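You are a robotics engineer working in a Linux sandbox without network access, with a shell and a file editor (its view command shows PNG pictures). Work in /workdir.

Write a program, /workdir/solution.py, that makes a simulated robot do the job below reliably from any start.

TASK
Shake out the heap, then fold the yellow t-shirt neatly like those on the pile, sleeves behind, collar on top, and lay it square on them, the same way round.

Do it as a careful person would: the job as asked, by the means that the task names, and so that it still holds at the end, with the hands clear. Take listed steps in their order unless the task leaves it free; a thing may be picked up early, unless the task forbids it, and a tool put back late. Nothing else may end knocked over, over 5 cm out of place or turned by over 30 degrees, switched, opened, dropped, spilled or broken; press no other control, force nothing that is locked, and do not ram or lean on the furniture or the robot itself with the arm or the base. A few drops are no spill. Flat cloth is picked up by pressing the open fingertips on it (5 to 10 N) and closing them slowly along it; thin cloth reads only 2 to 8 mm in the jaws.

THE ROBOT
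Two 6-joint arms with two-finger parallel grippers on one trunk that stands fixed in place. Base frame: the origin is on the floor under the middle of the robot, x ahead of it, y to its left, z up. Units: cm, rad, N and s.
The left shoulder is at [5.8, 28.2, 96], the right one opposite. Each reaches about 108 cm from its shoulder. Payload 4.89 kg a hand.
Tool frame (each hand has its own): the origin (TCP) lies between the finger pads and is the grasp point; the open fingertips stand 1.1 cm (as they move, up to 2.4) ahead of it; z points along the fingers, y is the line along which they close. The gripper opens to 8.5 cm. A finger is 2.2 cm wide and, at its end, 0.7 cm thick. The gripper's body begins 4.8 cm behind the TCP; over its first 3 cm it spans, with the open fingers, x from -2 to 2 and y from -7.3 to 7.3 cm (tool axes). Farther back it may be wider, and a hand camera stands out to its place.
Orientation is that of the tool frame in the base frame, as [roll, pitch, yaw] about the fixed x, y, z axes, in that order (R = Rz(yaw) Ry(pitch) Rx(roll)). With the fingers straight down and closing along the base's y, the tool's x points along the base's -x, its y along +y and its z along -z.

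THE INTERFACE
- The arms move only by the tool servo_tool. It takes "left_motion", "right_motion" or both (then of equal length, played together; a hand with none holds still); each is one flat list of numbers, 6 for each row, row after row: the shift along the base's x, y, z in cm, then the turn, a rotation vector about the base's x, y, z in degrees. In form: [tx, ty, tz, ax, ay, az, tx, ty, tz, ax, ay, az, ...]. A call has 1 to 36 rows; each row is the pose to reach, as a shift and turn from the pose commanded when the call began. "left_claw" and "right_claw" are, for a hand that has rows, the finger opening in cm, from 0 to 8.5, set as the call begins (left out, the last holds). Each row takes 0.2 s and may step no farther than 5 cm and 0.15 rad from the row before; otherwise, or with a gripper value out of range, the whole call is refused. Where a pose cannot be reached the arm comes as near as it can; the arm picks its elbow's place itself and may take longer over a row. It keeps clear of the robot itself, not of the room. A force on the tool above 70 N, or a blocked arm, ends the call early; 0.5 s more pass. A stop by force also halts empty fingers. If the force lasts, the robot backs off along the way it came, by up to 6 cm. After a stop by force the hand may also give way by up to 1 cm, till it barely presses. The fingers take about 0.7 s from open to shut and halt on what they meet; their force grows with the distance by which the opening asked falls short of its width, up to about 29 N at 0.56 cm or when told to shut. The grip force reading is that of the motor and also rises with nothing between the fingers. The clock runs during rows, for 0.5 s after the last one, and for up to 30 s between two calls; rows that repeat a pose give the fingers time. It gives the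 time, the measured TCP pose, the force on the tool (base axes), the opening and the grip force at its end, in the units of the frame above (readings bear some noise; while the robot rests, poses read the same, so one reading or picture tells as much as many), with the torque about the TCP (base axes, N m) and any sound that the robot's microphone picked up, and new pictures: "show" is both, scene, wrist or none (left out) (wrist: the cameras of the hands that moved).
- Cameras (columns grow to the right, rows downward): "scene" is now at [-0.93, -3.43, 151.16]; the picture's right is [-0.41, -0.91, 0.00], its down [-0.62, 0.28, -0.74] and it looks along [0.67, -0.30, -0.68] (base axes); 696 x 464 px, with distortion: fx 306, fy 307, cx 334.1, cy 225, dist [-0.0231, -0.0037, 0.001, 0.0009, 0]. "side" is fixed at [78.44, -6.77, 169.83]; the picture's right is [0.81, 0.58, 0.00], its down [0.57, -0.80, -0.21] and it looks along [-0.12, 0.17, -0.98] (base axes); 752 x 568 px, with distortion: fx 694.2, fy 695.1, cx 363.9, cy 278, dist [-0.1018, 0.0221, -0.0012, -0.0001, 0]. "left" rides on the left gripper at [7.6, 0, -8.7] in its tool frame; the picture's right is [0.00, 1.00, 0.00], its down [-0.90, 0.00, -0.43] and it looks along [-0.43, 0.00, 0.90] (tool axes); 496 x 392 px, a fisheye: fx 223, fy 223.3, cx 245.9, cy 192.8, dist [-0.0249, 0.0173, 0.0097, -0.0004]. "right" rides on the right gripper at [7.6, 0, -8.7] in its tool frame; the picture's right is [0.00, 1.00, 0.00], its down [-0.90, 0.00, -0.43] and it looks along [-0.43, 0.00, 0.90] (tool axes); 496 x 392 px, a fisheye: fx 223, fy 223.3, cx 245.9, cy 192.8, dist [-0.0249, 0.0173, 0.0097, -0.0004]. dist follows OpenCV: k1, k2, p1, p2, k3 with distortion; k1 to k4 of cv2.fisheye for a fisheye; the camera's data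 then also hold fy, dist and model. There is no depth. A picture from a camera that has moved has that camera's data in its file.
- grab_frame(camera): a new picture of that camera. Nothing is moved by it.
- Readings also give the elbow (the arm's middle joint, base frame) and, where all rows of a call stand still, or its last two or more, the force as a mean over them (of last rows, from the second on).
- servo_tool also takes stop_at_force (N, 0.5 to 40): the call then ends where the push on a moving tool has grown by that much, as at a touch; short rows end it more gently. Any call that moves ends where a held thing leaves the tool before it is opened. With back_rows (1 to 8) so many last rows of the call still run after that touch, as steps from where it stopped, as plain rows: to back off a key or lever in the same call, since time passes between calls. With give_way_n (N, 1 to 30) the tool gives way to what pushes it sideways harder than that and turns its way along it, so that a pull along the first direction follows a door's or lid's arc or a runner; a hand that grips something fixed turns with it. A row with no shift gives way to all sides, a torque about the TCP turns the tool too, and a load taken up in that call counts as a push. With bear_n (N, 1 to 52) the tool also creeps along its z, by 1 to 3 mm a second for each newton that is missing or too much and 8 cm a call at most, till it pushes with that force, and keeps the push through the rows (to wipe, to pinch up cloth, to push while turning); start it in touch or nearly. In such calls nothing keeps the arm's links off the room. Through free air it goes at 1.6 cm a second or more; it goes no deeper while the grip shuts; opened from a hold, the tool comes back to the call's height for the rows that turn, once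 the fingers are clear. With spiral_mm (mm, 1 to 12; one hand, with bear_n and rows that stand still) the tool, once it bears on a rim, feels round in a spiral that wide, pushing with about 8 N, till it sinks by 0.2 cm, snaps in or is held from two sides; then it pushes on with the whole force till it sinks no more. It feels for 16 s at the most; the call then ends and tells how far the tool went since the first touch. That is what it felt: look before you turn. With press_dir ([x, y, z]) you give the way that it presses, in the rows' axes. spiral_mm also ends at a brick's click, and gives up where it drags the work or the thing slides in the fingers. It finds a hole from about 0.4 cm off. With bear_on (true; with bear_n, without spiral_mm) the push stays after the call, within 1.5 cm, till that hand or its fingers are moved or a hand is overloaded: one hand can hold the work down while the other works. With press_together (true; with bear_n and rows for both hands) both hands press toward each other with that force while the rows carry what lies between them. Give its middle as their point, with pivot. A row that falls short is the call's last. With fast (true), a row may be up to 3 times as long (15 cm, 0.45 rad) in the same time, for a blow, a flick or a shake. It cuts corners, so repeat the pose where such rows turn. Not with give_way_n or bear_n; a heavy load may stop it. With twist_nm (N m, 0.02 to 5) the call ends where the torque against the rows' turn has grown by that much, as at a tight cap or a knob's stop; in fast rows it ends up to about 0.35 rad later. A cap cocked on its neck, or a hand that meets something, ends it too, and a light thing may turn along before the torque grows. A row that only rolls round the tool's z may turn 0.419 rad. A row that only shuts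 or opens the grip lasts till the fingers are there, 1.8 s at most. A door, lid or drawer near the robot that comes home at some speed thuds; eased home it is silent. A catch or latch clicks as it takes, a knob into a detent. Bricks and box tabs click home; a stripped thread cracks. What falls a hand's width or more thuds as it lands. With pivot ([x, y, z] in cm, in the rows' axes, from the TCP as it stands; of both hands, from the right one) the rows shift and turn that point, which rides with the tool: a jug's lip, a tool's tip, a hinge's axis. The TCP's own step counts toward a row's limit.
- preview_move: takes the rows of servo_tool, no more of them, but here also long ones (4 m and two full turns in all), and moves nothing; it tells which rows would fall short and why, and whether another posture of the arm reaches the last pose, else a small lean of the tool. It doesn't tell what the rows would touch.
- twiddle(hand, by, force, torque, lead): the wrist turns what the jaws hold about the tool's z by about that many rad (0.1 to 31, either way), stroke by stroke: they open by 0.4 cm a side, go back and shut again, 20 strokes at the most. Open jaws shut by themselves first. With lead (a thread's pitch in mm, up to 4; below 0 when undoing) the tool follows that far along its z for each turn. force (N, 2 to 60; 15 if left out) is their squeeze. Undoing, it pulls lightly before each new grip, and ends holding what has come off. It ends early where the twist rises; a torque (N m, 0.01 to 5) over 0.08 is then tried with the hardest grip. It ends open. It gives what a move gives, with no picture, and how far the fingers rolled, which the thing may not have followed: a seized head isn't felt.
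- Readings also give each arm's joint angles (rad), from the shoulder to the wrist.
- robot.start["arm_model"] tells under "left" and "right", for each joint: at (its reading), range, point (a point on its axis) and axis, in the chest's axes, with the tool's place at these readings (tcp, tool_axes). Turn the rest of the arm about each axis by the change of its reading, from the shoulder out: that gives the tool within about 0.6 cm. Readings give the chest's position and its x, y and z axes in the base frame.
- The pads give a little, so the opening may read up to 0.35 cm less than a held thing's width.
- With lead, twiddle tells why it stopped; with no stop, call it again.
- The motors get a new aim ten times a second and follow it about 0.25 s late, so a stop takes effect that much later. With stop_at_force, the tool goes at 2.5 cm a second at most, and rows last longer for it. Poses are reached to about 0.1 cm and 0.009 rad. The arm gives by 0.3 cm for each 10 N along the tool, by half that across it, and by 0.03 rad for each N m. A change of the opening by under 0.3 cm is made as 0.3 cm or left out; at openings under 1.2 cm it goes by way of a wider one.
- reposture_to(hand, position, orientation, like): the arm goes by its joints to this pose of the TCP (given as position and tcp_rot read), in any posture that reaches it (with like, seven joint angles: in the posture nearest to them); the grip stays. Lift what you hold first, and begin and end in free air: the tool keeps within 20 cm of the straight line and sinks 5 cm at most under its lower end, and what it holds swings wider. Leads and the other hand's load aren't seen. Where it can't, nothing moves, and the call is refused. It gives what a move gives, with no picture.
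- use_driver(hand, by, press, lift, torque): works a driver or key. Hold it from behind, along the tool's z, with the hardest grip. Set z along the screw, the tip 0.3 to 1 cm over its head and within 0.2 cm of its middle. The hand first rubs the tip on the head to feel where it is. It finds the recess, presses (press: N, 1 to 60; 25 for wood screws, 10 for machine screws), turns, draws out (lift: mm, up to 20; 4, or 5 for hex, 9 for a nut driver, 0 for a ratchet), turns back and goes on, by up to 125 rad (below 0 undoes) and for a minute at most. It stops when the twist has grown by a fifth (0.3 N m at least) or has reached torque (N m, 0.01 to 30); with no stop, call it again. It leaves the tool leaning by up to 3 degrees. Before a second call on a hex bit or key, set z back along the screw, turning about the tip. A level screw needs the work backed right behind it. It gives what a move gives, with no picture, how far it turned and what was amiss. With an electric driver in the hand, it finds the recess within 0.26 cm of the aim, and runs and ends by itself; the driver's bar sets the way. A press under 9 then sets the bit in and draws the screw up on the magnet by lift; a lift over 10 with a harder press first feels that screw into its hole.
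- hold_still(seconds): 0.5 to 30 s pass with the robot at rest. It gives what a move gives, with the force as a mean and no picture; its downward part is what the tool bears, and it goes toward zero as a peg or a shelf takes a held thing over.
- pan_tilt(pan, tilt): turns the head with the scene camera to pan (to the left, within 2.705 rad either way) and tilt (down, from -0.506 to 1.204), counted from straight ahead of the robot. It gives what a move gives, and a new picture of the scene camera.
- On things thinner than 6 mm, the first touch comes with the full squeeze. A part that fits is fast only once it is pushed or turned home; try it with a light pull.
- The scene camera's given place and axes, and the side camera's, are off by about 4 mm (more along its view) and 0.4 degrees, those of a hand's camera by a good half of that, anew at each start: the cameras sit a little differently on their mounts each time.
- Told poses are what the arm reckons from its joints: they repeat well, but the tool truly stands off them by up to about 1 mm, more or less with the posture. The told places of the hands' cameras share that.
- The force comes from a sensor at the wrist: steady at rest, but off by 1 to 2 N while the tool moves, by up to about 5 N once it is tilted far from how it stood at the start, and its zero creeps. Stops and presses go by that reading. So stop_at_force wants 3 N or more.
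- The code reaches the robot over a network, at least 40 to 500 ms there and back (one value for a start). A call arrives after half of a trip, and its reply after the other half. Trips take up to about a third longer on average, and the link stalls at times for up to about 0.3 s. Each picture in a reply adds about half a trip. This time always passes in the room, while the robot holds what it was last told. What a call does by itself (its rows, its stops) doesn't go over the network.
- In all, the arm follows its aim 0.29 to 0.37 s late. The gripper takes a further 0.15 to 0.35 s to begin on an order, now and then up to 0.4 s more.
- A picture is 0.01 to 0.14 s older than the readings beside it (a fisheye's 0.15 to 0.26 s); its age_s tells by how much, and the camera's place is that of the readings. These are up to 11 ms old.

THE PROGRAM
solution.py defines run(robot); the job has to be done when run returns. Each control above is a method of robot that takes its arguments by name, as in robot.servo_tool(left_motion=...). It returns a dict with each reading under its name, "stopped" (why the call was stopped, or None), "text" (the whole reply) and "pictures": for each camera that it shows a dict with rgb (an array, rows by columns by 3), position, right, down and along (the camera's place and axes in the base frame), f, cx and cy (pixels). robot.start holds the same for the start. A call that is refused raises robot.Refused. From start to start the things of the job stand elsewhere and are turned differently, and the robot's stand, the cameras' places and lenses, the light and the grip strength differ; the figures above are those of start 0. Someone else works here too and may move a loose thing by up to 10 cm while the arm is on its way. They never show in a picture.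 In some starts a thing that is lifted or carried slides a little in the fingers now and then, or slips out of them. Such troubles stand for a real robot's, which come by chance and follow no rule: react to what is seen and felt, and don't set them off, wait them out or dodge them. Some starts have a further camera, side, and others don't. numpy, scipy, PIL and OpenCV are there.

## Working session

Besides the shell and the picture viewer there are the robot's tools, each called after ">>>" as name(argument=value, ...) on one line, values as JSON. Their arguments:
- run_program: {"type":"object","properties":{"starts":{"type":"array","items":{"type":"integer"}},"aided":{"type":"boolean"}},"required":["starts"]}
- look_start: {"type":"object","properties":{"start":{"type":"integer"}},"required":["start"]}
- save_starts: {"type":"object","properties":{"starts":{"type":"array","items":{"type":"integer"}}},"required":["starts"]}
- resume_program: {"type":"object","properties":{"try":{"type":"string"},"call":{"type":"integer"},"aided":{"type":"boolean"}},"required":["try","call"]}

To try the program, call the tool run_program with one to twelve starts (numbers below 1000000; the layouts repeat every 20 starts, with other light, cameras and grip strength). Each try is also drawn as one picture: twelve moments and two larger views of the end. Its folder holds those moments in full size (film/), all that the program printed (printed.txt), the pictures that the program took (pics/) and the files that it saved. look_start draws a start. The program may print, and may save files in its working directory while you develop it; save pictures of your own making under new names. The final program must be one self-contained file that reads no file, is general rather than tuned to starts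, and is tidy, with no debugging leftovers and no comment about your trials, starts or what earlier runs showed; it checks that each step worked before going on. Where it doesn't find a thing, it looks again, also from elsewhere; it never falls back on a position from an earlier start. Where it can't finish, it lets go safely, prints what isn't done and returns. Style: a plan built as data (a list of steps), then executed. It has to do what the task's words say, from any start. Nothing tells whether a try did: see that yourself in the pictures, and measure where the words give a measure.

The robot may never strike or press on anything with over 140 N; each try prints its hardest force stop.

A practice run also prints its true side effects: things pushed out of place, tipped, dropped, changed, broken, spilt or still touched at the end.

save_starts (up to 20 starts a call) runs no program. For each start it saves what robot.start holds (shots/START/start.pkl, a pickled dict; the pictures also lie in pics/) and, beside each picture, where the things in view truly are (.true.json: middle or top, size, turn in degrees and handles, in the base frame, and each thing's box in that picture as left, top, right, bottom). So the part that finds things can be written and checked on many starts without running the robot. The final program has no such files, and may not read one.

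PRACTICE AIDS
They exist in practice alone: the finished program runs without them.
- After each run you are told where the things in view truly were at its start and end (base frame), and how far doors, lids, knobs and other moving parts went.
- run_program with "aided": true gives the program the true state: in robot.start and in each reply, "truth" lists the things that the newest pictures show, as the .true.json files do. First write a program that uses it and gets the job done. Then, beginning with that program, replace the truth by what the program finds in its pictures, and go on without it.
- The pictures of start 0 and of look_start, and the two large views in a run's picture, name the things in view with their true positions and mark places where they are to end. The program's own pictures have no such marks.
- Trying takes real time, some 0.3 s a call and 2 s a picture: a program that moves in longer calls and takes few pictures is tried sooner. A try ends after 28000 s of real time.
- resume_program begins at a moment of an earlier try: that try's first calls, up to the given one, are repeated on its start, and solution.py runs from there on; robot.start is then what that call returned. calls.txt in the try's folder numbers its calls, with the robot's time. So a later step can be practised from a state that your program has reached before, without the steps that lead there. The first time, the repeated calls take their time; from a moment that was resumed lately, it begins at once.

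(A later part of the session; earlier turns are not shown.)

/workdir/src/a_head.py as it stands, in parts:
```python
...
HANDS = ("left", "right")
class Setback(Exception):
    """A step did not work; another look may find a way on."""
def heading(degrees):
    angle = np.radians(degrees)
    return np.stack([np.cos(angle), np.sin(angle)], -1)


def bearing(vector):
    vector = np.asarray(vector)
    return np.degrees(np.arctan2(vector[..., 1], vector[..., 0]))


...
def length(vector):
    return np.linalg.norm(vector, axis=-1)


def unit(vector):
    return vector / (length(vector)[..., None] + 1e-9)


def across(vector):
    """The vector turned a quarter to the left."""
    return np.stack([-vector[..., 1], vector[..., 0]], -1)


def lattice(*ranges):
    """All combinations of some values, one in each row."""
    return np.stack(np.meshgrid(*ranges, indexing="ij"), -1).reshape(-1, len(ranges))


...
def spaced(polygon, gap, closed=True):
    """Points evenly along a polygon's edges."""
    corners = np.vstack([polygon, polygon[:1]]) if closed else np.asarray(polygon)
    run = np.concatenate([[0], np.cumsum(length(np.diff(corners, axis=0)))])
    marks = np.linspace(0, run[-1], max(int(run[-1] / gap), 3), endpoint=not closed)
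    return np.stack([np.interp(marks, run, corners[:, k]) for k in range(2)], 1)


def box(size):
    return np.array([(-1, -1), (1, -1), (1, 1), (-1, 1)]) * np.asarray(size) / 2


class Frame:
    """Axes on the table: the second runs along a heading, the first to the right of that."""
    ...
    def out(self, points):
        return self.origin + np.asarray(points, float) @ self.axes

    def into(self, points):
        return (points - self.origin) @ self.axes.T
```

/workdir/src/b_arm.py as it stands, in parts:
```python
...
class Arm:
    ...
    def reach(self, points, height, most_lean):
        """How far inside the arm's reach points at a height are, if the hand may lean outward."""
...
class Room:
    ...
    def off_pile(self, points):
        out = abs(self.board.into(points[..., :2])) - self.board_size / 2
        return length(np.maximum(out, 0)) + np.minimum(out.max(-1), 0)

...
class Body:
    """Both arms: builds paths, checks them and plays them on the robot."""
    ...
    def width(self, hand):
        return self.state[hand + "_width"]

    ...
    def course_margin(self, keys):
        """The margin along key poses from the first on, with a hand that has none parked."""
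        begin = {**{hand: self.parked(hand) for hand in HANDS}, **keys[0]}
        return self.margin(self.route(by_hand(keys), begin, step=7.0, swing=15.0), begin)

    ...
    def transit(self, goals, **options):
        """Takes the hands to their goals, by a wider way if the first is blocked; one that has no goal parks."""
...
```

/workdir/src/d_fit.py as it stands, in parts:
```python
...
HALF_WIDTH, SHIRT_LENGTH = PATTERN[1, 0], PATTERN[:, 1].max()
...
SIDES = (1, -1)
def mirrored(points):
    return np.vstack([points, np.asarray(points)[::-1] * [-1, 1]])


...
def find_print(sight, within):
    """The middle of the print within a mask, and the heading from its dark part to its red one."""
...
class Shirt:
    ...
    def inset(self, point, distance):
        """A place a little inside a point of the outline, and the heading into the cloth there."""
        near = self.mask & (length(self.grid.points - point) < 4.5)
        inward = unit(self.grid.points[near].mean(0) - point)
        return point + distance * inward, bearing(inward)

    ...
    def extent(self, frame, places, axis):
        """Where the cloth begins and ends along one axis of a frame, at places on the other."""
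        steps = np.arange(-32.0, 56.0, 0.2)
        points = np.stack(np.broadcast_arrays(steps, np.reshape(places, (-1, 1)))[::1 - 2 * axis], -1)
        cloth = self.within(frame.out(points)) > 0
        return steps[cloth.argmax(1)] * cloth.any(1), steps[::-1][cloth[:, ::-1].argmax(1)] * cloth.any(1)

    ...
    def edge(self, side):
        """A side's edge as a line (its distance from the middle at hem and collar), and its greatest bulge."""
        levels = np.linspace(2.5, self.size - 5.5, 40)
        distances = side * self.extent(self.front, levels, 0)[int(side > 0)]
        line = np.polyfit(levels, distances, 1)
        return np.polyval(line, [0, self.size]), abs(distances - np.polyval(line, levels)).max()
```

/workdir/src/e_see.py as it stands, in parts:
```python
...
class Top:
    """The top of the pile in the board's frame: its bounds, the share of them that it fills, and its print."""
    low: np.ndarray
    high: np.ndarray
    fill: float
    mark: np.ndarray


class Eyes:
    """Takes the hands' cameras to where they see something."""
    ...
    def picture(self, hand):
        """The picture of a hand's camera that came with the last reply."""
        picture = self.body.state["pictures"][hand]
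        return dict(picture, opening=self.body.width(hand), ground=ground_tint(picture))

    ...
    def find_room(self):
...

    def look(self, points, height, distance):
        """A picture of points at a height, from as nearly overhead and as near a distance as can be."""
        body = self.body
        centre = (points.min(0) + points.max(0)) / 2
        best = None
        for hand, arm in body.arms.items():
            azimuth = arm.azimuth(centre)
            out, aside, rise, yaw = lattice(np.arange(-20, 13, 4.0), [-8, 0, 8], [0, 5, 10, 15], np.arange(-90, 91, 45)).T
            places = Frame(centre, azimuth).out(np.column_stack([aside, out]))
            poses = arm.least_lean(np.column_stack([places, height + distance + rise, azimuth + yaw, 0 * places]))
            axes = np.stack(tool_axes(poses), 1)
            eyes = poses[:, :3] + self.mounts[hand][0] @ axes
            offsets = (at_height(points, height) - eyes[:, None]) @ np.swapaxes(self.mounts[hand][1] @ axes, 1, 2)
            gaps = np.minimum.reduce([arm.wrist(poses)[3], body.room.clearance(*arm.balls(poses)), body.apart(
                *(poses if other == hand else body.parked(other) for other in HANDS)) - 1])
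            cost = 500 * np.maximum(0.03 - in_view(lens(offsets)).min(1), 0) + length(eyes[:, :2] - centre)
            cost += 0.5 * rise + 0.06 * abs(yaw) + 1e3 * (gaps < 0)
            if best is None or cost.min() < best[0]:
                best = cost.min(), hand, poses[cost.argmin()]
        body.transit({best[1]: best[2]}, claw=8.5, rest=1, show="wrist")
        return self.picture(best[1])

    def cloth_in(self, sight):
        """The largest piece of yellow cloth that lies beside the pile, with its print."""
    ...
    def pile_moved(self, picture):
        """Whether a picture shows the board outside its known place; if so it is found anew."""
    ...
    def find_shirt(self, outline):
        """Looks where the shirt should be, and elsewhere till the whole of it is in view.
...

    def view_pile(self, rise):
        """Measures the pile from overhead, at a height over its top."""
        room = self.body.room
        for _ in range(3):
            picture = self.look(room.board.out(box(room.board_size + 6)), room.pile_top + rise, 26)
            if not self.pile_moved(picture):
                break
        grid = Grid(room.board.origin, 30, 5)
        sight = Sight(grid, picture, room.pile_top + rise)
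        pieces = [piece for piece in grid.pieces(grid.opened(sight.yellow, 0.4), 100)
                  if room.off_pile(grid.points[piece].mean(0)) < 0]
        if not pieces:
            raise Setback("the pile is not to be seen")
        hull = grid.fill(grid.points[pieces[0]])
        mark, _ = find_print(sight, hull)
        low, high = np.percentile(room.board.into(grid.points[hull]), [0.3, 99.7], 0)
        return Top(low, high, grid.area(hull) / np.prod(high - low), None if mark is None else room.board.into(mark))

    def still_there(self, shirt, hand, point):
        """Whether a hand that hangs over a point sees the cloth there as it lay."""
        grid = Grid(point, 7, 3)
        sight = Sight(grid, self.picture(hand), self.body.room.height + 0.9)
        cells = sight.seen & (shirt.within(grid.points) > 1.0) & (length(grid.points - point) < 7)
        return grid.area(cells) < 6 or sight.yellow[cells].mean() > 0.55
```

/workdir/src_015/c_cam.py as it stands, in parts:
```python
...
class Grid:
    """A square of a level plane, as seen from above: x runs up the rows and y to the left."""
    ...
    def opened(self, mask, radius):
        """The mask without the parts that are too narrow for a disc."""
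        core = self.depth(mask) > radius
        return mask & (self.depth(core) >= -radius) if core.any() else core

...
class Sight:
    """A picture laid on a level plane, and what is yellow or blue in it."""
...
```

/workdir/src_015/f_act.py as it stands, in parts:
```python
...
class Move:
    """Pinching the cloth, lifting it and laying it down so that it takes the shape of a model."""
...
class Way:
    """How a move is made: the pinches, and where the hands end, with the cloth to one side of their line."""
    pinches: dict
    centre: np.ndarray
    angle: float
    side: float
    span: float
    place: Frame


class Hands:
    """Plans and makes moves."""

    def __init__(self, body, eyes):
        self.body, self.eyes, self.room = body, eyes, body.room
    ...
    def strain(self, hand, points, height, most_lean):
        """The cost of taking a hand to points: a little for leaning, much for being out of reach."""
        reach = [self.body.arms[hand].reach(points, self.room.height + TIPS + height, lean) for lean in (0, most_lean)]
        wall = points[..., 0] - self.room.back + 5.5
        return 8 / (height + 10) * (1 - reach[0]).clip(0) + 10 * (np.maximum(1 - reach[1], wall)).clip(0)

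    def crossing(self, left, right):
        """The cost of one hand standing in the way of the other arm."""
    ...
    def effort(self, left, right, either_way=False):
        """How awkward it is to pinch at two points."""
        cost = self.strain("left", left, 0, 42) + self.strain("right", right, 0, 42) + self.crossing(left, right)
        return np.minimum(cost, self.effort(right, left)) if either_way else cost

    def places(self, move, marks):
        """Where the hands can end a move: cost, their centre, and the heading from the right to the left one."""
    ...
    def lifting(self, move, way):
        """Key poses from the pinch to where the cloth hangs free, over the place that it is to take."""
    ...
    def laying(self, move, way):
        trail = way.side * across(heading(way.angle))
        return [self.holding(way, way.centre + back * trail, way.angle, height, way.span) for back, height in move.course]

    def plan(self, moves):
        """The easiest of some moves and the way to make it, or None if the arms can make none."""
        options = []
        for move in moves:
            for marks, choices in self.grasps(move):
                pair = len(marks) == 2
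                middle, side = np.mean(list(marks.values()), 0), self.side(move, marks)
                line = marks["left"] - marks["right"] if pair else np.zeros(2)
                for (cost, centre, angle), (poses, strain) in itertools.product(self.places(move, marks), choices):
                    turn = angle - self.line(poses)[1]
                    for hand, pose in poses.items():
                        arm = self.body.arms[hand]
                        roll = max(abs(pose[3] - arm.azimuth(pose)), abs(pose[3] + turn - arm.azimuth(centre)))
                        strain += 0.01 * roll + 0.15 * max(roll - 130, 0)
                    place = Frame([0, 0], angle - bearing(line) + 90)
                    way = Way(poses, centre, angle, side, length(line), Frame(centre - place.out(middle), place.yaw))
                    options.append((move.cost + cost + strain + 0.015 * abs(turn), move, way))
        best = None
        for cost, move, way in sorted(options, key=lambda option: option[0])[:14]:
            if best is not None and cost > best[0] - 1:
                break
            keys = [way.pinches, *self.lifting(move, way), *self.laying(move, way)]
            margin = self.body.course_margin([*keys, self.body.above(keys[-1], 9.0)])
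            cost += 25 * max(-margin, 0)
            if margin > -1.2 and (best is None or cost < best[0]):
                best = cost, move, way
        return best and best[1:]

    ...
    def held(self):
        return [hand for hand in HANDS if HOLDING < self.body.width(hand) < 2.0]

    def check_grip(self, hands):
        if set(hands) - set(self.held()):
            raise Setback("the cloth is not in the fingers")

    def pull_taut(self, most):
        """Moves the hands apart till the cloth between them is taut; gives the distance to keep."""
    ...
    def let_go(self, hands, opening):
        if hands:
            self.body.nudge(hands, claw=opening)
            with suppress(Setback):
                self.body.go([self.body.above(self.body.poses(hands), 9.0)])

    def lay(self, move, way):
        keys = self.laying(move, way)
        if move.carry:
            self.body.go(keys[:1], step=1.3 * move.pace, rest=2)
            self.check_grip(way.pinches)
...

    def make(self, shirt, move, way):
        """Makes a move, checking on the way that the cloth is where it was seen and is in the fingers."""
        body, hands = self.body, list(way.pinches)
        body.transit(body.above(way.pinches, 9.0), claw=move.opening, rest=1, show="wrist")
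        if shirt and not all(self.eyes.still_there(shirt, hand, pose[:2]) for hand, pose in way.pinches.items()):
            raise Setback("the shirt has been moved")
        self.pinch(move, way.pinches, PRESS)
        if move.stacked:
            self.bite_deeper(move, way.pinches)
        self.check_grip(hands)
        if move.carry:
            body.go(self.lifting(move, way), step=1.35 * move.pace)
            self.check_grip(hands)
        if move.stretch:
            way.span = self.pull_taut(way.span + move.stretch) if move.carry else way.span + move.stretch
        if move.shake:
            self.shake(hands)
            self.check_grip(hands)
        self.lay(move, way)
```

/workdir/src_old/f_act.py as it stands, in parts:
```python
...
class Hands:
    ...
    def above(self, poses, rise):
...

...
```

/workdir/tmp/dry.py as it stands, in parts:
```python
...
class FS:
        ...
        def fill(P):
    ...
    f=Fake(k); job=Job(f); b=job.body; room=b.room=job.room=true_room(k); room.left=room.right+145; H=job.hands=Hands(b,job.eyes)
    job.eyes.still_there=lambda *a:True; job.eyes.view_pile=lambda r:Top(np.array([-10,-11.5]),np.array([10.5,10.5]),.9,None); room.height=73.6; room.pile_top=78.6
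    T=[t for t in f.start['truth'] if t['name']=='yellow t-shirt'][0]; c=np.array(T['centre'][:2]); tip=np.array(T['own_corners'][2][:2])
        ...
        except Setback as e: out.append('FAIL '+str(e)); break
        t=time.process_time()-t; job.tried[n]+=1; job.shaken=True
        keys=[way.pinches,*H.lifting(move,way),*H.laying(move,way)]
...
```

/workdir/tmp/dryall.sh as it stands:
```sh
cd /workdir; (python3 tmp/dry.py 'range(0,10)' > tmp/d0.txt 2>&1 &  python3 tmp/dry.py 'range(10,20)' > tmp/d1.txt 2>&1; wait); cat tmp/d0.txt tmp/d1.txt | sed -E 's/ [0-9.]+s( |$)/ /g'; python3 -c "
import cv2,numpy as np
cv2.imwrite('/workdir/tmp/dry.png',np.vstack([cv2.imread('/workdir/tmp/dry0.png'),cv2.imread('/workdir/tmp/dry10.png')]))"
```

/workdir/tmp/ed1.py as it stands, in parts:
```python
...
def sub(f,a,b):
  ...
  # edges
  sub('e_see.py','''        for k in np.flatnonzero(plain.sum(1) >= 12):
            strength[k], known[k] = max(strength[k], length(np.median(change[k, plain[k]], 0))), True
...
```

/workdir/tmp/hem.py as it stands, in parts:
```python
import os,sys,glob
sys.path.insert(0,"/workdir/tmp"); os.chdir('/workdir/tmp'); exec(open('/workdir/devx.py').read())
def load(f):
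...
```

```bash
cd /workdir; cat > tmp/ed2.py <<'EOF'
from ed1 import sub
# ---- seeing
sub('e_see.py','''    """The top of the pile in the board's frame: its bounds, the share of them that it fills, and its print."""
    low: np.ndarray
    high: np.ndarray
    fill: float
    mark: np.ndarray
''','''    """The top of the pile, in the board's frame."""
    bounds: np.ndarray   # its lowest and its highest coordinates
    bulk: np.ndarray     # the same for its edges without what sticks out
    mark: np.ndarray     # where its print is, if that shows
''')
sub('e_see.py','''    def look(self, points, height, distance):
        """A picture of points at a height, from as nearly overhead and as near a distance as can be."""
        body = self.body
        centre = (points.min(0) + points.max(0)) / 2
''','''    def look(self, points, height, distance, over=None):
        """A picture of points at a height, from as nearly over a place (or their middle) as can be."""
        body = self.body
        centre = (points.min(0) + points.max(0)) / 2 if over is None else over
''')
s=open('/workdir/src/e_see.py').read()
a,b=s.index('    def view_pile(self'),s.index('    def still_there')
s=s[:a]+'''    def view_pile(self, rise, margin, *places):
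        """Measures the pile, up to a margin round its board and at a height over its top.

        Each part is taken from the picture that was made most nearly over it."""
        room = self.body.room
        for _ in range(3):
            outline, height = room.board.out(box(room.board_size + 6)), room.pile_top + rise
            pictures = [self.look(outline, height, 26, room.board.out(place)) for place in places]
            if not self.pile_moved(pictures[-1]):
                break
        grid = Grid(room.board.origin, 30, 5)
        sights = [Sight(grid, picture, height) for picture in pictures]
        nearest = np.argmin([length(grid.points - sight.picture["position"][:2]) + 1e3 * ~sight.seen
                             for sight in sights], 0)
        yellow = np.choose(nearest, [sight.yellow for sight in sights]) & (room.off_pile(grid.points) < margin)
        pieces = [piece for piece in grid.pieces(grid.opened(yellow, 0.3), 100)
                  if room.off_pile(grid.points[piece].mean(0)) < 0]
        if not pieces:
            raise Setback("the pile is not to be seen")
        mark, _ = find_print(sights[0], grid.fill(grid.points[pieces[0]]))
        cloth = room.board.into(grid.points[pieces[0]])
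        lines = [(cloth[:, axis], np.round(cloth[:, 1 - axis])) for axis in (0, 1)]
        bulk = [[np.median([end(values[line == k]) for k in np.unique(line)]) for values, line in lines]
                for end in (np.min, np.max)]
        return Top(np.array([cloth.min(0), cloth.max(0)]), np.array(bulk), mark if mark is None else room.board.into(mark))

'''+s[b:]
open('/workdir/src/e_see.py','w').write(s)
# ---- acting
sub('f_act.py','''        wall = points[..., 0] - self.room.back + 5.5
        return 8 / (height + 10) * (1 - reach[0]).clip(0) + 10 * (np.maximum(1 - reach[1], wall)).clip(0)
''','''        wall = points[..., 0] - self.room.back + 5.5
        crowding = sum((32 - length(points - arm.base[:2])).clip(0) for other, arm in self.body.arms.items() if other != hand)
        return 8 / (height + 10) * (1 - reach[0]).clip(0) + 10 * (np.maximum(1 - reach[1], wall)).clip(0) + crowding
''')
sub('f_act.py','''    def plan(self, moves):
''','''    def margin(self, move, way, *before):
        """The least room that the arms have from some key poses on, till they have laid the cloth and left it."""
        keys = [*before, *self.laying(move, way)]
        return self.body.course_margin([*keys, self.body.above(keys[-1], 9.0)])

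    def make_room(self, move, way):
        """Shifts the end of a move a little, if the hands' real distance leaves no room for them there."""
        ways, steps = [], np.arange(-7.0, 8.0, 3.5)
        for shift in sorted(lattice(steps, steps), key=length):
            shifted = replace(way, centre=way.centre + shift, place=Frame(way.place.origin + shift, way.place.yaw))
            ways.append((self.margin(move, shifted), shifted))
            if ways[-1][0] > 0:
                break
        return max(ways, key=lambda trial: trial[0])[1]

    def plan(self, moves):
''')
sub('f_act.py','''            keys = [way.pinches, *self.lifting(move, way), *self.laying(move, way)]
            margin = self.body.course_margin([*keys, self.body.above(keys[-1], 9.0)])
''','''            margin = self.margin(move, way, way.pinches, *self.lifting(move, way))
''')
sub('f_act.py','''        """Makes a move, checking on the way that the cloth is where it was seen and is in the fingers."""
''','''        """Makes a move, checking that the cloth is where it was seen and is in the fingers; gives the way taken."""
''')
sub('f_act.py','''        if move.stretch:
            way.span = self.pull_taut(way.span + move.stretch) if move.carry else way.span + move.stretch
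''','''        way = replace(way, span=way.span + move.stretch)
        if move.stretch and move.carry:
            way = self.make_room(move, replace(way, span=self.pull_taut(way.span)))
''')
sub('f_act.py','''            self.check_grip(hands)
        self.lay(move, way)
''','''            self.check_grip(hands)
        self.lay(move, way)
        return way
''')
sub('f_act.py','''    place: Frame


class Hands''','''    place: Frame

    def ends(self):
        return self.centre + np.outer([0.5, -0.5], self.span * heading(self.angle))


class Hands''')
EOF
cd tmp; python3 ed2.py; cd ..; cat > src/g_job.py <<'EOF'

# ---------------------------------------------------------------- the job

FOLD = np.array([9.5, 9.1])    # how far from the middle the strip's edges are to lie, at the hem and at the collar
TOP_HALF = 24.0                # from the collar's tips to where the strip is folded
HAND_GAP = 12.6                # between the hands that lift the strip
CONE = np.array([(0, -2), (9, 20), (8, 44), (-9, 44), (-10, 20)])
FLAT = mirrored([(17.6, 0), (17.6, 26), (20, 34), (14, 44), (6, 48)])
MOST_MOVES = 30
MOST_LAYINGS = 4


def trailing(run, drop):
    """The course that lays out cloth which hangs down by `drop` over a distance `run`."""
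    return [(run, drop + 1), (run - 3, run - 1), (5, 5.2), (0, 1.2)]


def folding_effort(hands, place):
    """How awkward tucking the sides and lifting the strip are, with the shirt at a place."""
    tucks = [hands.effort(place(np.array([side * 9, 43])), place(np.array([side * 10, 2])), True) for side in SIDES]
    return tucks, hands.effort(place(np.array([-8, 23])), place(np.array([8, 23])))


def draping(hands, point, closing, **details):
    """One hand lifts the shirt, shakes it and drapes it at full length."""
    def sequel(place):
        return hands.effort(place(np.array([0, 41])), place(np.zeros(2)))

    return Move(np.array([point]), [closing], np.zeros((1, 2)), CONE, trailing(48, 50), 56.0, sequel,
                shake=True, pace=3.5, **details)


def flattening(hands, points, closing, marks, run, **details):
    """Both hands lift the shirt by one end, shake it and lay it face up."""
    def sequel(place):
        tucks, lift = folding_effort(hands, place)
        return 1.5 * np.minimum(*tucks) + 0.2 * lift

    return Move(points, [closing] * 2, marks, FLAT, trailing(run, 45), 52, sequel, stretch=7, shake=True, **details)


def shake_out(job, shirt):
    """One hand takes an end that sticks out of the heap."""
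    tips = shirt.tips() + [(corner, -20.0) for corner in shirt.corners()]
    ranked = sorted(tips, key=lambda tip: 0.5 * tip[0][0] - min(tip[1], 2.5))
    ranked = [tip for tip, _ in ranked if job.room.off_pile(tip) > 2.5]
    first = job.missed % max(len(ranked), 1)
    return [draping(job.hands, tip + 1.7 * unit(shirt.centre - tip), bearing(shirt.centre - tip) + 90, cost=40.0 * rank)
            for rank, tip in enumerate((ranked[first:] + ranked[:first])[:3])]


def spread(job, shirt):
    """Both hands take the ends of the draped shirt, or two corners of a half open one that they did not just hold."""
    corners = shirt.corners()
    if length(corners[0] - corners[1]) < 33:
        return []

    def sequel(place):
        return 0.7 * job.hands.effort(place(np.array([-16, 1])), place(np.array([16, 1])))

    def holding(ends, half, outline, run, drop, cost):
        points, inwards = zip(*(shirt.inset(end, 1.8) for end in ends))
        return Move(np.array(points), np.add(inwards, 90), np.array([(-half, 34), (half, 34)]), mirrored(outline),
                    trailing(run, drop), drop + 8, sequel, stretch=55 - 2 * half, shake=True, cost=cost)

    if shirt.area < 800 and job.tried[1] == job.missed:
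        ends = sorted(corners[:2], key=lambda end: -(end - shirt.centre) @ across(shirt.centre))
        return [holding(ends, 25, [(17.6, 0), (17.6, 28), (27, 31), (27, 36)], run, 34, 34 - run) for run in (34, 29)]
    return [holding(ends, 22, [(19, -2), (25, 36)], 36, 42, 0) for ends in itertools.permutations(corners, 2)
            if length(ends[0] - ends[1]) > 15 and length(np.array(ends)[:, None] - job.let_go).min(1).max() > 9]


def lay_flat(job, shirt):
    """Both hands take the corners of the hem. To turn the shirt over they pinch along the hem, which leaves no lip."""
    if shirt.skirt is None:
        return []
    across_it, up = shirt.skirt.into(shirt.outline).T
    face = -1 if shirt.print is None and up.max() > 41 else 1
    points = np.array([shirt.inset(shirt.outline[np.argmax(side * across_it - 1.1 * up)], 2.4)[0] for side in SIDES])
    marks = np.array([(face * side * 15.8, 1.7) for side in SIDES])
    closing = bearing(points[0] - points[1]) + 90 * (face > 0)
    return [flattening(job.hands, points, closing, marks, run, cost=cost) for run, cost in ((45, 0), (41, 25))]


def tucked(shirt, side):
    """Whether a side of a flat shirt is folded under along a straight line at the right place."""
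    line, bulge = shirt.edge(side)
    return bulge < 1.3 and (abs(line - FOLD) < [3.3, 2.1]).all()


def fold_line(shirt, side, distances):
    """Where to pinch near hem and shoulder, as nearly at distances from the middle as there is cloth."""
    spots = []
    for end, level in enumerate((2.4, shirt.size - 4.6)):
        present = side * shirt.extent(shirt.front, level, 0)[int(side > 0)][0]
        aside = side * min(distances[end], present - 1.0)
        spots.append((aside, shirt.extent(shirt.front, aside, 1)[end][0] + (2.2, -2.4)[end]))
    spots = np.array(spots)
    return spots if spots[0, 1] < 6.5 and spots[1, 1] > shirt.size - 8 and min(side * spots[:, 0]) > 6.0 else None


def tuck_first_side(job, shirt):
    """Lifted along the fold and laid down again, the shirt drags that side and its sleeve under itself."""
    moves = []
    for side in SIDES if shirt.front else ():
        wanted = FOLD - 0.5
        marks = fold_line(shirt, side, wanted)
        if marks is None:
            continue

        def sequel(place, side=side):
            tucks, lift = folding_effort(job.hands, place)
            return tucks[SIDES.index(-side)] + 1.3 * lift

        outline = np.array([(11, 0), (10, 46), (6, 48), (-6, 48), (-22, 39), (-22, 29), (-17.6, 27), (-17.6, 0)])
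        course = [(29, 35), (24, 22), (14, 9), (10, 4.5), (5, 3.2), (0, 1.0)]
        cost = 8.0 * (shirt.edge(side)[1] < 1.3) + (wanted - side * marks[:, 0]) @ [10, 30]
        moves.append(Move(shirt.front.out(marks), [shirt.front.yaw + 90] * 2, marks, outline * [side, 1], course, 42.0,
                          sequel, opening=4.8, stretch=5.5, pace=2.6, cost=cost))
    return moves


def tuck_second_side(job, shirt):
    """The other fold is lifted just enough for its side to swing under."""
    moves = []
    for side in SIDES if shirt.front else ():
        wanted = FOLD - [0.7, 0.3] * (shirt.edge(-side)[0] - FOLD) + 0.1
        line, bulge = shirt.edge(side)
        spots = fold_line(shirt, side, wanted)
        if tucked(shirt, -side) and (line - wanted).max() + bulge > 2.0 and spots is not None:
            outline = mirrored([(FOLD[0], 0), (FOLD[1], SHIRT_LENGTH)])
            course = [(4.0, 6), (14.8, 15.0), (12.0, 8.7), (9.0, 4.5), (4.3, 3.2), (0, 1.0)]
            moves.append(Move(shirt.front.out(spots), [shirt.front.yaw + 90] * 2, spots - [1.1 * side, 0], outline,
                              course, target=shirt.front, opening=3.8, slide=tuple(-1.7 * side * shirt.front.axes[0]),
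                              stretch=2.0, pace=2.2))
    return moves


def fold_onto_pile(job, shirt):
    """Lifted by its middle, the strip folds in half; it is trailed onto the pile with the chest up."""
    if not (shirt.front and all(tucked(shirt, side) for side in SIDES)):
        return []
    left, right = (shirt.edge(side)[0] for side in (-1, 1))
    excess = left + right - 2 * FOLD
    if excess.max() > 2.6 or excess.min() < -2.0 or abs(left - right)[1] > 3.0:
        return []
    job.measure_pile()
    hem, collar = shirt.front.out(np.column_stack([(right - left) / 2, [0, shirt.size]]))
    strip = Frame(collar - TOP_HALF * unit(collar - hem), bearing(collar - hem))
    marks = np.array([(-HAND_GAP / 2, 0), (HAND_GAP / 2, 0)])
    rise = job.room.pile_top - job.room.height
    course = [(back, height + rise) for back, height in ((24.5, 25), (22, 20), (13, 12), (4.5, 4.8), (0, 1.9))]
    return [Move(strip.out(marks), [strip.yaw] * 2, marks, box([20, 24]) + [0, 9], course, 26 + rise,
                 target=Frame(job.pile.out([0, -8.2]), job.pile.yaw), opening=5.0, stacked=True, pace=2.3)]


def take_back_by_shoulders(job):
    """A shirt that has come to lie badly on the pile is lifted off by its shoulders and laid flat."""
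    if job.result is None:
        return []
    across_it, up = job.pile.into(job.room.board.out(job.result.bounds)).T
    marks = np.array([(-7.5, 44.0), (7.5, 44.0)])
    points = job.pile.out(marks + [across_it.mean(), up.max() - SHIRT_LENGTH])
    return [flattening(job.hands, points, job.pile.yaw, marks, 45, level=job.room.pile_top - job.room.height + 0.8)]


def take_back(job):
    """One hand takes the shirt off the pile, each time by another spot."""
    room = job.room
    spot = np.roll([(6, 5), (0, -6), (-6, 5)], job.missed, 0)[0]
    return [draping(job.hands, room.board.out(spot), room.board.yaw + turn, level=room.pile_top - room.height + 0.8)
            for turn in (0, 90)]


@dataclass
class Step:
    name: str
    moves: object           # the moves that would do this step; none if the shirt is not ready for it
    tries: int              # how often it is tried before the job goes back to an earlier step
    off_pile: object = None  # the moves that do it if the shirt lies on the pile


PLAN = [
    Step("shake out the heap", shake_out, MOST_MOVES, take_back),
    Step("spread the shirt", spread, 5),
    Step("lay it flat, face up", lay_flat, 3, take_back_by_shoulders),
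    Step("fold one side and its sleeve behind", tuck_first_side, 4),
    Step("fold the other side behind", tuck_second_side, 2),
    Step("fold it in half onto the pile", fold_onto_pile, 3),
]


class Job:
    """Works through the plan: after each move a look at the shirt tells which step it is ready for."""

    def __init__(self, robot):
        self.body = Body(robot)
        self.eyes = Eyes(self.body)
        self.room = self.hands = self.pile = self.model = self.result = None
        self.tried = [0] * len(PLAN)
        self.reached = self.missed = self.layings = 0
        self.let_go = None

    def begin(self):
        """Finds the table, the pile and the heap."""
        sights = self.eyes.find_room()
        self.room, self.hands = self.body.room, Hands(self.body, self.eyes)
        found = [(sight.grid, self.eyes.cloth_in(sight)) for sight in sights]
        middles = [grid.points[mask].mean(0) for grid, mask in found if mask is not None]
        return (np.median(middles, 0) if middles else self.room.board.origin + [30, 0]) + box([32, 32])

    def measure_pile(self):
        """Finds the middle of the pile's top shirt and which way its collar points."""
        self.model = self.eyes.view_pile(-0.6, 0.5, (0, 0))
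        middle, board = self.model.bounds.mean(0), self.room.board
        turned = self.model.mark is not None and self.model.mark[1] > middle[1]
        self.pile = Frame(board.out(middle), board.yaw + 180 * turned)

    def choose(self, shirt):
        """The latest step of the plan that the shirt is ready for and that the arms can do."""
        if shirt is None and self.let_go is None:
            raise Setback("the heap is not to be seen")
        for number, step in reversed(list(enumerate(PLAN[:1] if self.let_go is None else PLAN))):
            if self.tried[number] < step.tries and (shirt or step.off_pile):
                choice = self.hands.plan(step.moves(self, shirt) if shirt else step.off_pile(self))
                if choice:
                    return number, *choice
        raise Setback("the shirt is out of reach")

    def recover(self):
        """After a setback the hands let go; cloth that still hangs from one is draped on the table first."""
        body, hands, outline = self.body, self.hands, None
        hanging = [hand for hand in hands.held() if body.pose(hand)[2] > self.room.height + 12][:1]
        hands.let_go([hand for hand in HANDS if hand not in hanging and body.width(hand) < 6.0], 4.0)
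        for hand in hanging:
            pose = body.pose(hand)
            move = draping(hands, pose[:2], pose[3] + 90)
            _, centre, angle = hands.places(move, {hand: move.marks[0]})[0]
            way = Way({hand: pose}, centre, angle, 1.0, 0.0, Frame(centre, angle + 90))
            outline, self.let_go, self.tried[1:] = way.place.out(move.outline), way.ends(), [0] * (len(PLAN) - 1)
            try:
                body.transit(hands.lifting(move, way)[-1])
                hands.lay(move, way)
            except Setback:
                hands.let_go([hand], 4.0)
        return outline

    def lies_well(self):
        """Whether the shirt lies square within the pile's edges, with nothing sticking out and its print like theirs."""
        corners = self.room.board.into(self.pile.out([(-9, 7), (9, 7)]))
        model, top = self.model, self.eyes.view_pile(1.5, 12, *corners)
        self.result, outward = top, np.array([[-1], [1]])
        beyond, jutting = outward * (top.bounds - model.bounds), outward * (top.bounds - top.bulk)
        if top.mark is None or (model.mark is not None and length(top.mark - model.mark) > 4.0):
            return False
        return (beyond < [2.4, 2.9]).all() and (beyond.sum(0) < [3.0, 3.8]).all() and (jutting < [1.5, 2.2]).all()

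    def work(self):
        outline = self.begin()
        for _ in range(MOST_MOVES):
            try:
                shirt = self.eyes.find_shirt(outline)
                outline = spaced(shirt.outline, 6.0) if shirt else outline
                self.reached, move, way = self.choose(shirt)
                self.tried[self.reached:] = [self.tried[self.reached] + 1] + [0] * (len(PLAN) - self.reached - 1)
                way = self.hands.make(shirt, move, way)
                self.missed, self.let_go, outline = 0, way.ends(), way.place.out(move.outline)
                if self.reached == len(PLAN) - 1:
                    self.tried, self.layings = [0] * len(PLAN), self.layings + 1
                    if self.lies_well():
                        return True
                    if self.layings == MOST_LAYINGS:
                        break
            except Setback as setback:
                print(f"{PLAN[self.reached].name}: {setback}")
                self.missed += 1
                draped = self.recover()
                outline = outline if draped is None else draped
                if self.missed > 5:
                    break
        return False


def run(robot):
    job = Job(robot)
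    try:
        if job.work():
            return
    except Setback as setback:
        print(setback)
    print("Not done:", "; ".join(step.name for step in PLAN[job.reached:]))
EOF
sed -i 's/job.eyes.view_pile=lambda r:Top(np.array(\[-10,-11.5\]),np.array(\[10.5,10.5\]),.9,None)/job.eyes.view_pile=lambda *r:Top(np.array([[-10,-11.5],[10.5,10.5]]),None,None)/; s/job.tried\[n\]+=1; job.shaken=True/job.tried[n]+=1; job.let_go=way.ends()/' tmp/dry.py; sed -i 's/^sys.path.insert(0,"\/workdir\/tmp"); os.chdir/os.chdir/' tmp/dry.py; time bash tmp/dryall.sh
```

```text
0 188 A 15>10+ [0/0] L30/0 m2.6 | B 90>75+ [0/0 0/0] L24/0 m0.9 | Ch 75>60- [0/0 0/0] L48/30 m1.0 | D 149>90- [0/0 45/40] L48/0 m1.2 | E 89>89+ [0/0 0/0] L0/0 m2.6 | F -0>91- [22/5 0/20] L24/12 m-0.3 
1 190 A 17>20+ [0/0] L24/0 m1.4 | B 100>75+ [0/0 0/0] L24/0 m1.0 | Ch 75>60- [0/0 0/0] L42/24 m0.9 | D 150>98- [0/0 30/40] L48/0 m1.0 | E 97>97+ [0/0 0/0] L0/0 m2.3 | F 6>93- [22/5 0/20] L24/12 m0.1 
2 185 A 0>0+ [0/0] L12/0 m1.1 | B 79>75+ [0/0 0/0] L18/0 m0.9 | Ch 75>8- [0/0 0/0] L72/6 m1.1 | D 97>98+ [0/0 0/5] L24/6 m0.9 | E 99>99- [0/0 0/0] L6/0 m1.9 | F 8>88- [0/0 0/25] L25/18 m0.1 
3 190 A 7>10+ [0/0] L24/0 m1.1 | B 90>75+ [0/0 0/0] L24/0 m0.7 | Ch 75>22- [0/0 0/0] L66/12 m0.8 | D 113>98- [0/0 0/0] L42/0 m0.8 | E 97>97+ [0/0 0/0] L0/0 m2.4 | F 7>103- [0/5 0/20] L20/18 m0.1 
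4 190 A 33>30+ [0/0] L30/0 m2.3 | B 109>98+ [0/0 0/0] L18/0 m0.9 | Ch 97>60- [0/0 0/0] L24/0 m1.0 | D 150>105- [0/0 0/5] L36/0 m0.8 | E 104>104+ [0/0 0/0] L0/0 m2.6 | F 14>88- [0/5 0/20] L20/18 m0.1 
5 186 A 12>10+ [0/0] L12/0 m1.0 | B 90>75+ [0/0 0/0] L18/0 m0.9 | Ch 75>0- [0/0 0/0] L60/30 m0.4 | D 90>90+ [0/0 0/10] L30/0 m0.8 | E 91>91- [0/0 0/0] L0/0 m0.9 | F 1>82- [0/0 0/35] L35/24 m-0.3 
6 189 A 13>10+ [0/0] L30/0 m1.7 | B 90>75+ [0/0 0/0] L24/6 m1.9 | Ch 75>52- [0/0 0/0] L36/6 m0.6 | D 143>90- [0/0 22/20] L42/0 m0.9 | E 89>89+ [0/0 0/0] L0/0 m2.6 | F -0>85- [30/5 0/20] L20/12 m-0.0 
7 189 A 6>10+ [0/0] L24/0 m1.5 | B 90>90+ [0/0 0/0] L24/0 m1.6 | Ch 90>45- [0/0 0/0] L30/6 m0.8 | D 136>105- [0/0 0/0] L48/0 m1.0 | E 104>104+ [0/0 0/0] L0/0 m0.9 | F 15>92- [0/5 0/20] L20/18 m0.1 
8 184 A 11>10+ [0/0] L18/0 m1.0 | B 90>68+ [0/0 0/0] L24/0 m0.8 | Ch 67>0- [0/9 0/0] L72/30 m-0.1 | D 90>98+ [0/0 0/5] L24/18 m0.9 | E 99>99- [0/0 0/0] L18/0 m1.0 | F 8>83- [7/5 0/19] L24/18 m0.3 
9 187 A -10>10+ [0/0] L18/0 m1.2 | B 90>82+ [0/0 0/0] L30/18 m1.0 | Ch 82>0- [0/5 0/0] L78/18 m-0.1 | D 90>90+ [0/0 0/0] L24/0 m0.9 | E 91>91- [0/0 0/0] L0/0 m1.6 | F 1>99- [7/0 0/30] L30/18 m0.2 
10 185 A 3>0+ [0/0] L24/0 m1.1 | B 79>90+ [0/0 0/0] L36/36 m0.8 | Ch 90>0- [0/5 0/0] L72/42 m-0.9 | D 91>90- [0/0 0/0] L48/0 m1.6 | E 89>89+ [0/0 0/0] L0/0 m1.1 | F -0>90- [15/10 0/20] L30/18 m0.1 
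11 190 A 22>20+ [0/0] L30/0 m1.7 | B 100>98+ [0/0 0/0] L24/0 m1.3 | Ch 97>38- [0/0 0/0] L54/0 m0.9 | D 128>98- [0/0 0/0] L36/0 m0.9 | E 97>97+ [0/0 0/0] L0/0 m2.6 | F 7>91- [0/5 0/20] L20/18 m0.1 
12 190 A 0>0+ [0/0] L36/0 m0.9 | B 79>75+ [0/0 0/0] L12/0 m1.9 | Ch 75>45- [0/0 0/0] L30/6 m0.8 | D 136>112- [0/0 0/0] L54/0 m1.4 | E 111>111+ [0/0 0/5] L5/0 m0.9 | F 22>92- [0/0 0/35] L35/24 m-0.0 
13 181 A -7>-10+ [0/0] L18/0 m1.0 | B 69>75+ [0/0 0/0] L24/24 m0.5 | Ch 75>105- [0/0 0/0] L72/0 m0.9 | D 15>30+ [0/0 0/0] L18/0 m0.3 | E 29>29- [0/0 0/0] L0/0 m2.6 | F 119>76- [0/0 0/35] L60/54 m0.5 
14 187 A 29>10+ [0/0] L12/0 m1.0 | B 90>82+ [0/0 0/0] L24/12 m1.1 | Ch 82>0- [0/0 0/0] L72/18 m0.1 | D 90>90+ [0/0 0/0] L24/6 m0.8 | E 91>91- [0/0 0/0] L6/0 m2.4 | F 1>87- [30/0 0/30] L30/12 m-0.5 
15 183 A 3>10+ [0/0] L12/0 m0.8 | B 90>90+ [0/0 0/0] L30/30 m0.3 | Ch 90>-8- [0/0 0/0] L60/18 m0.6 | D 82>90+ [0/0 0/0] L12/0 m1.3 | E 91>91- [0/0 0/0] L6/0 m2.0 | F 1>80- [7/0 0/30] L30/18 m0.1 
16 189 A 34>10+ [0/0] L18/0 m1.7 | B 90>90+ [0/0 0/0] L36/36 m0.9 | Ch 90>105- [0/5 0/0] L60/0 m0.6 | D 194>90+ [0/0 0/35] L48/12 m1.0 | E 91>91- [0/0 0/0] L12/0 m1.5 | F 1>92- [15/0 7/29] L30/24 m-0.3 
17 185 A -10>0+ [0/0] L12/0 m2.2 | B 79>75+ [0/0 0/0] L18/0 m1.4 | Ch 75>8- [0/0 0/0] L72/0 m0.8 | D 97>98+ [0/0 0/0] L24/0 m1.0 | E 99>99- [0/0 0/0] L6/0 m2.6 | F 8>89- [0/0 0/25] L25/18 m0.2 
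18 182 A -0>10+ [0/0] L24/0 m1.3 | B 90>90+ [0/0 0/0] L36/36 m0.7 | Ch 90>0- [0/0 0/0] L72/54 m-0.2 | D 91>90- [0/0 0/0] L48/0 m1.0 | E 89>89+ [0/0 0/0] L0/0 m1.2 | F -0>87- [0/14 0/20] L36/24 m-0.0 
19 191 A 26>30+ [0/0] L18/0 m1.4 | B 109>82+ [0/0 0/0] L24/0 m1.6 | Ch 82>45- [0/0 0/0] L30/6 m1.0 | D 135>82- [0/0 15/15] L30/0 m1.0 | E 81>81+ [0/0 0/0] L0/0 m2.6 | F -8>75- [7/9 0/15] L24/18 m0.3 
real	0m53.217s
user	1m40.071s
sys	0m4.766s
```

```bash
cd /workdir; ls; wc -l src/*.py; cat devrun.py; cat devx.py; cat solution.py
```

```text
__pycache__
cam.py
dev.py
devres.py
devrun.py
devx.py
exp.py
fake.py
layouts.json
mont.py
pics
plc.py
runs
shots
solution.py
src
src_009
src_015
src_old
start0
tab.py
tmp
   88 src/a_head.py
  348 src/b_arm.py
  120 src/c_cam.py
  127 src/d_fit.py
  226 src/e_see.py
  301 src/f_act.py
  291 src/g_job.py
 1501 total
CAP=330
REDO=False
class Stop(Exception): pass
def run(robot):
    spy=Spy(robot); k=start_no(); cnt=[0]
    def save(kind,sight):
        cnt[0]+=1; n='%02d_%s'%(cnt[0],kind); im=sight.image.clip(0,255).astype(np.uint8)[...,::-1].copy(); im[~sight.seen]//=2
        pickle.dump(dict(picture=sight.picture,truth=spy.truth,corner=sight.grid.corner,size=sight.grid.size,scale=sight.grid.scale,height=sight.height,room=vars(job.room)|{'board':vars(job.room.board)},call=spy.n),open(n+'.pkl','wb'))
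        cv2.putText(im,'%d %s #%d'%(k,n,spy.n),(3,14),0,.45,(255,255,255),1)
        return n,im
    def px(g,P): return tuple(int(v) for v in g.cells(np.asarray(P,float))[::-1])
    _choose=Job.choose
    def choose(self,shirt):
        if shirt:
            n,im=save('look',shirt.sight); g=shirt.grid
            log(f'LOOK {n} area {shirt.area:.0f} print {shirt.print} yaw {shirt.print_yaw} size {shirt.size:.1f} skirt {shirt.skirt_miss:.2f}',*([[np.round(x,1).tolist() for x in shirt.edge(s)] for s in SIDES] if shirt.front else []))
            if shirt.front: cv2.line(im,px(g,shirt.front.out([0,0])),px(g,shirt.front.out([0,shirt.size])),(0,160,0),1,cv2.LINE_AA)
            cv2.imwrite(n+'.png',im)
        else: log('LOOK none')
        if spy.q['t']>CAP: raise Stop()
        r=_choose(self,shirt); number,move,way=r
        log('STEP','ABCDEF'[number],'pts',move.points.round(1).tolist(),'marks',np.round(move.marks,1).tolist(),'pinch',{h:p.round().tolist() for h,p in way.pinches.items()},'centre',way.centre.round(),'angle',round(way.angle),'side',way.side,'span',round(way.span,1))
        if shirt:
            for p in move.points: cv2.circle(im,px(g,p),3,(255,0,0),1,cv2.LINE_AA)
            cv2.putText(im,'ABCDEF'[number],(3,34),0,.7,(255,255,255),2); cv2.imwrite(n+'.png',im)
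        return r
    Job.choose=choose
    _pic=Eyes.picture; last=[None]
    def pic(self,hand): last[0]=_pic(self,hand); return last[0]
    Eyes.picture=pic
    _vp=Eyes.view_pile
    def vp(self,rise):
        r=_vp(self,rise); room=self.body.room
        s=Sight(Grid(room.board.origin,24,8),last[0],room.pile_top+rise); n,im=save('pile',s)
        for t,c in ((r,(0,0,255)),(job.model,(0,160,0))):
            if t: cv2.polylines(im,[np.array([px(s.grid,p) for p in room.board.out((t.low+t.high)/2+box(t.high-t.low))])],True,c,1,cv2.LINE_AA)
        cv2.imwrite(n+'.png',im)
        log('PILE',rise,'low',r.low.round(1),'high',r.high.round(1),'fill',round(r.fill,2),'mark',r.mark if r.mark is None else r.mark.round(1),'board',room.board.origin.round(1),round(room.board.yaw,1),room.board_size.round(1),'top',round(room.pile_top,1),round(room.height,1)); return r
    Eyes.view_pile=vp
    _lw=Job.lies_well
    def lw(self):
        r=_lw(self); log('LIES',r)
        if not r and not REDO: raise Stop()
        return r
    Job.lies_well=lw
    _rec=Job.recover
    def rec(self):
        log('RECOVER',sys.exc_info()[1]); return _rec(self)
    Job.recover=rec
    job=Job(spy)
    try:
        r=job.work(); log('RESULT',r); print('RESULT',r)
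    except Stop: log('CAPPED'); print('CAPPED')
    except Exception as e:
        log(traceback.format_exc()); print('ERR',repr(e))
    log('END t',spy.q['t'],[t for t in spy.truth or [] if 'shirt' in t['name']])
import time,os,json,pickle,sys,traceback
src=''.join(open('/workdir/src/'+f).read() for f in sorted(os.listdir('/workdir/src')) if f.endswith('.py'))
if os.path.basename(os.getcwd())[:1].isdigit(): open('core.py','w').write(src)
exec(compile(src,'core.py','exec'))
LAY=json.load(open('/workdir/layouts.json'))
def log(*a):
    with open('log.txt','a') as f: print(*a,file=f)
def start_no(): return int(''.join(c for c in os.getcwd().split('start')[-1].split('_')[0] if c.isdigit()))
def yl(r):
    _,y,z=Rotation.from_euler('xyz',r).as_matrix().T; t=np.degrees(np.arccos(np.clip(-z[2],-1,1)))*unit(z[:2]); y=Rotation.from_rotvec([*across(t),0],degrees=True).apply(y)
    return int(wrap(bearing(y)-90)),int(t[0]),int(t[1])
class Spy:
    def __init__(s,robot):
        s._r=robot; s.start=robot.start if 'arm_model' in robot.start else {**robot.start,'arm_model':pickle.load(open(f'/workdir/shots/{start_no()%20}/start.pkl','rb'))['arm_model']}; s.Refused=robot.Refused; s.n=0; s.t0=time.time(); s.truth=robot.start.get('truth'); s.q=robot.start; s.c=time.process_time()
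    def shirt(s):
        x=[t for t in s.truth or [] if t['name']=='yellow t-shirt']; return x[0] if x else None
    def __getattr__(s,name):
        def f(**kw):
            cpu=time.process_time()-s.c; r=getattr(s._r,name)(**kw); s.n+=1
            if 'left_position' in r: s.q=r
            if r.get('truth'): s.truth=r['truth']
            q=s.q; T=s.shirt()
            o={k:(round(v,1) if isinstance(v,float) else v) for k,v in kw.items() if 'motion' not in k and k not in('press_dir','right_claw')}
            log(f"#{s.n} {name[:5]} {max([len(v)//6 for k,v in kw.items() if 'motion' in k]+[0])} {o} c{cpu:.1f} w{time.time()-s.t0:.0f} t{q['t']} {(r['stopped'] or '')[:70]}",*[f"|{h[0]} {np.round(q[h+'_position'],1).tolist()} {yl(q[h+'_tcp_rot'])} F{q[h+'_ft_force']} w{q[h+'_width']}" for h in HANDS if h+'_motion' in kw],
                *[l for l in r['text'].split('\n') if ':' not in l[:22] and not l.startswith(('left joints','right joints')) or 'short' in l][:2])
            if T and r.get('truth') and 'show' in kw: log('      own',T['own_corners'],'neck',T['neck'],'open',T['lies_open'],'top',T['top_z'])
            s.c=time.process_time()
            return r
        return f
def true_room(k):
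    l=LAY[str(k%20)]; return Room(74.0,l['xb']-80,l['xb'],l['ye'],l['ye']+110,Frame([l['px'],l['py']],l['yaw']),np.array([24.,29]),79.0,np.zeros((0,2)))
exec(open('/workdir/devx.py').read())
exec(open('/workdir/devrun.py').read())
```

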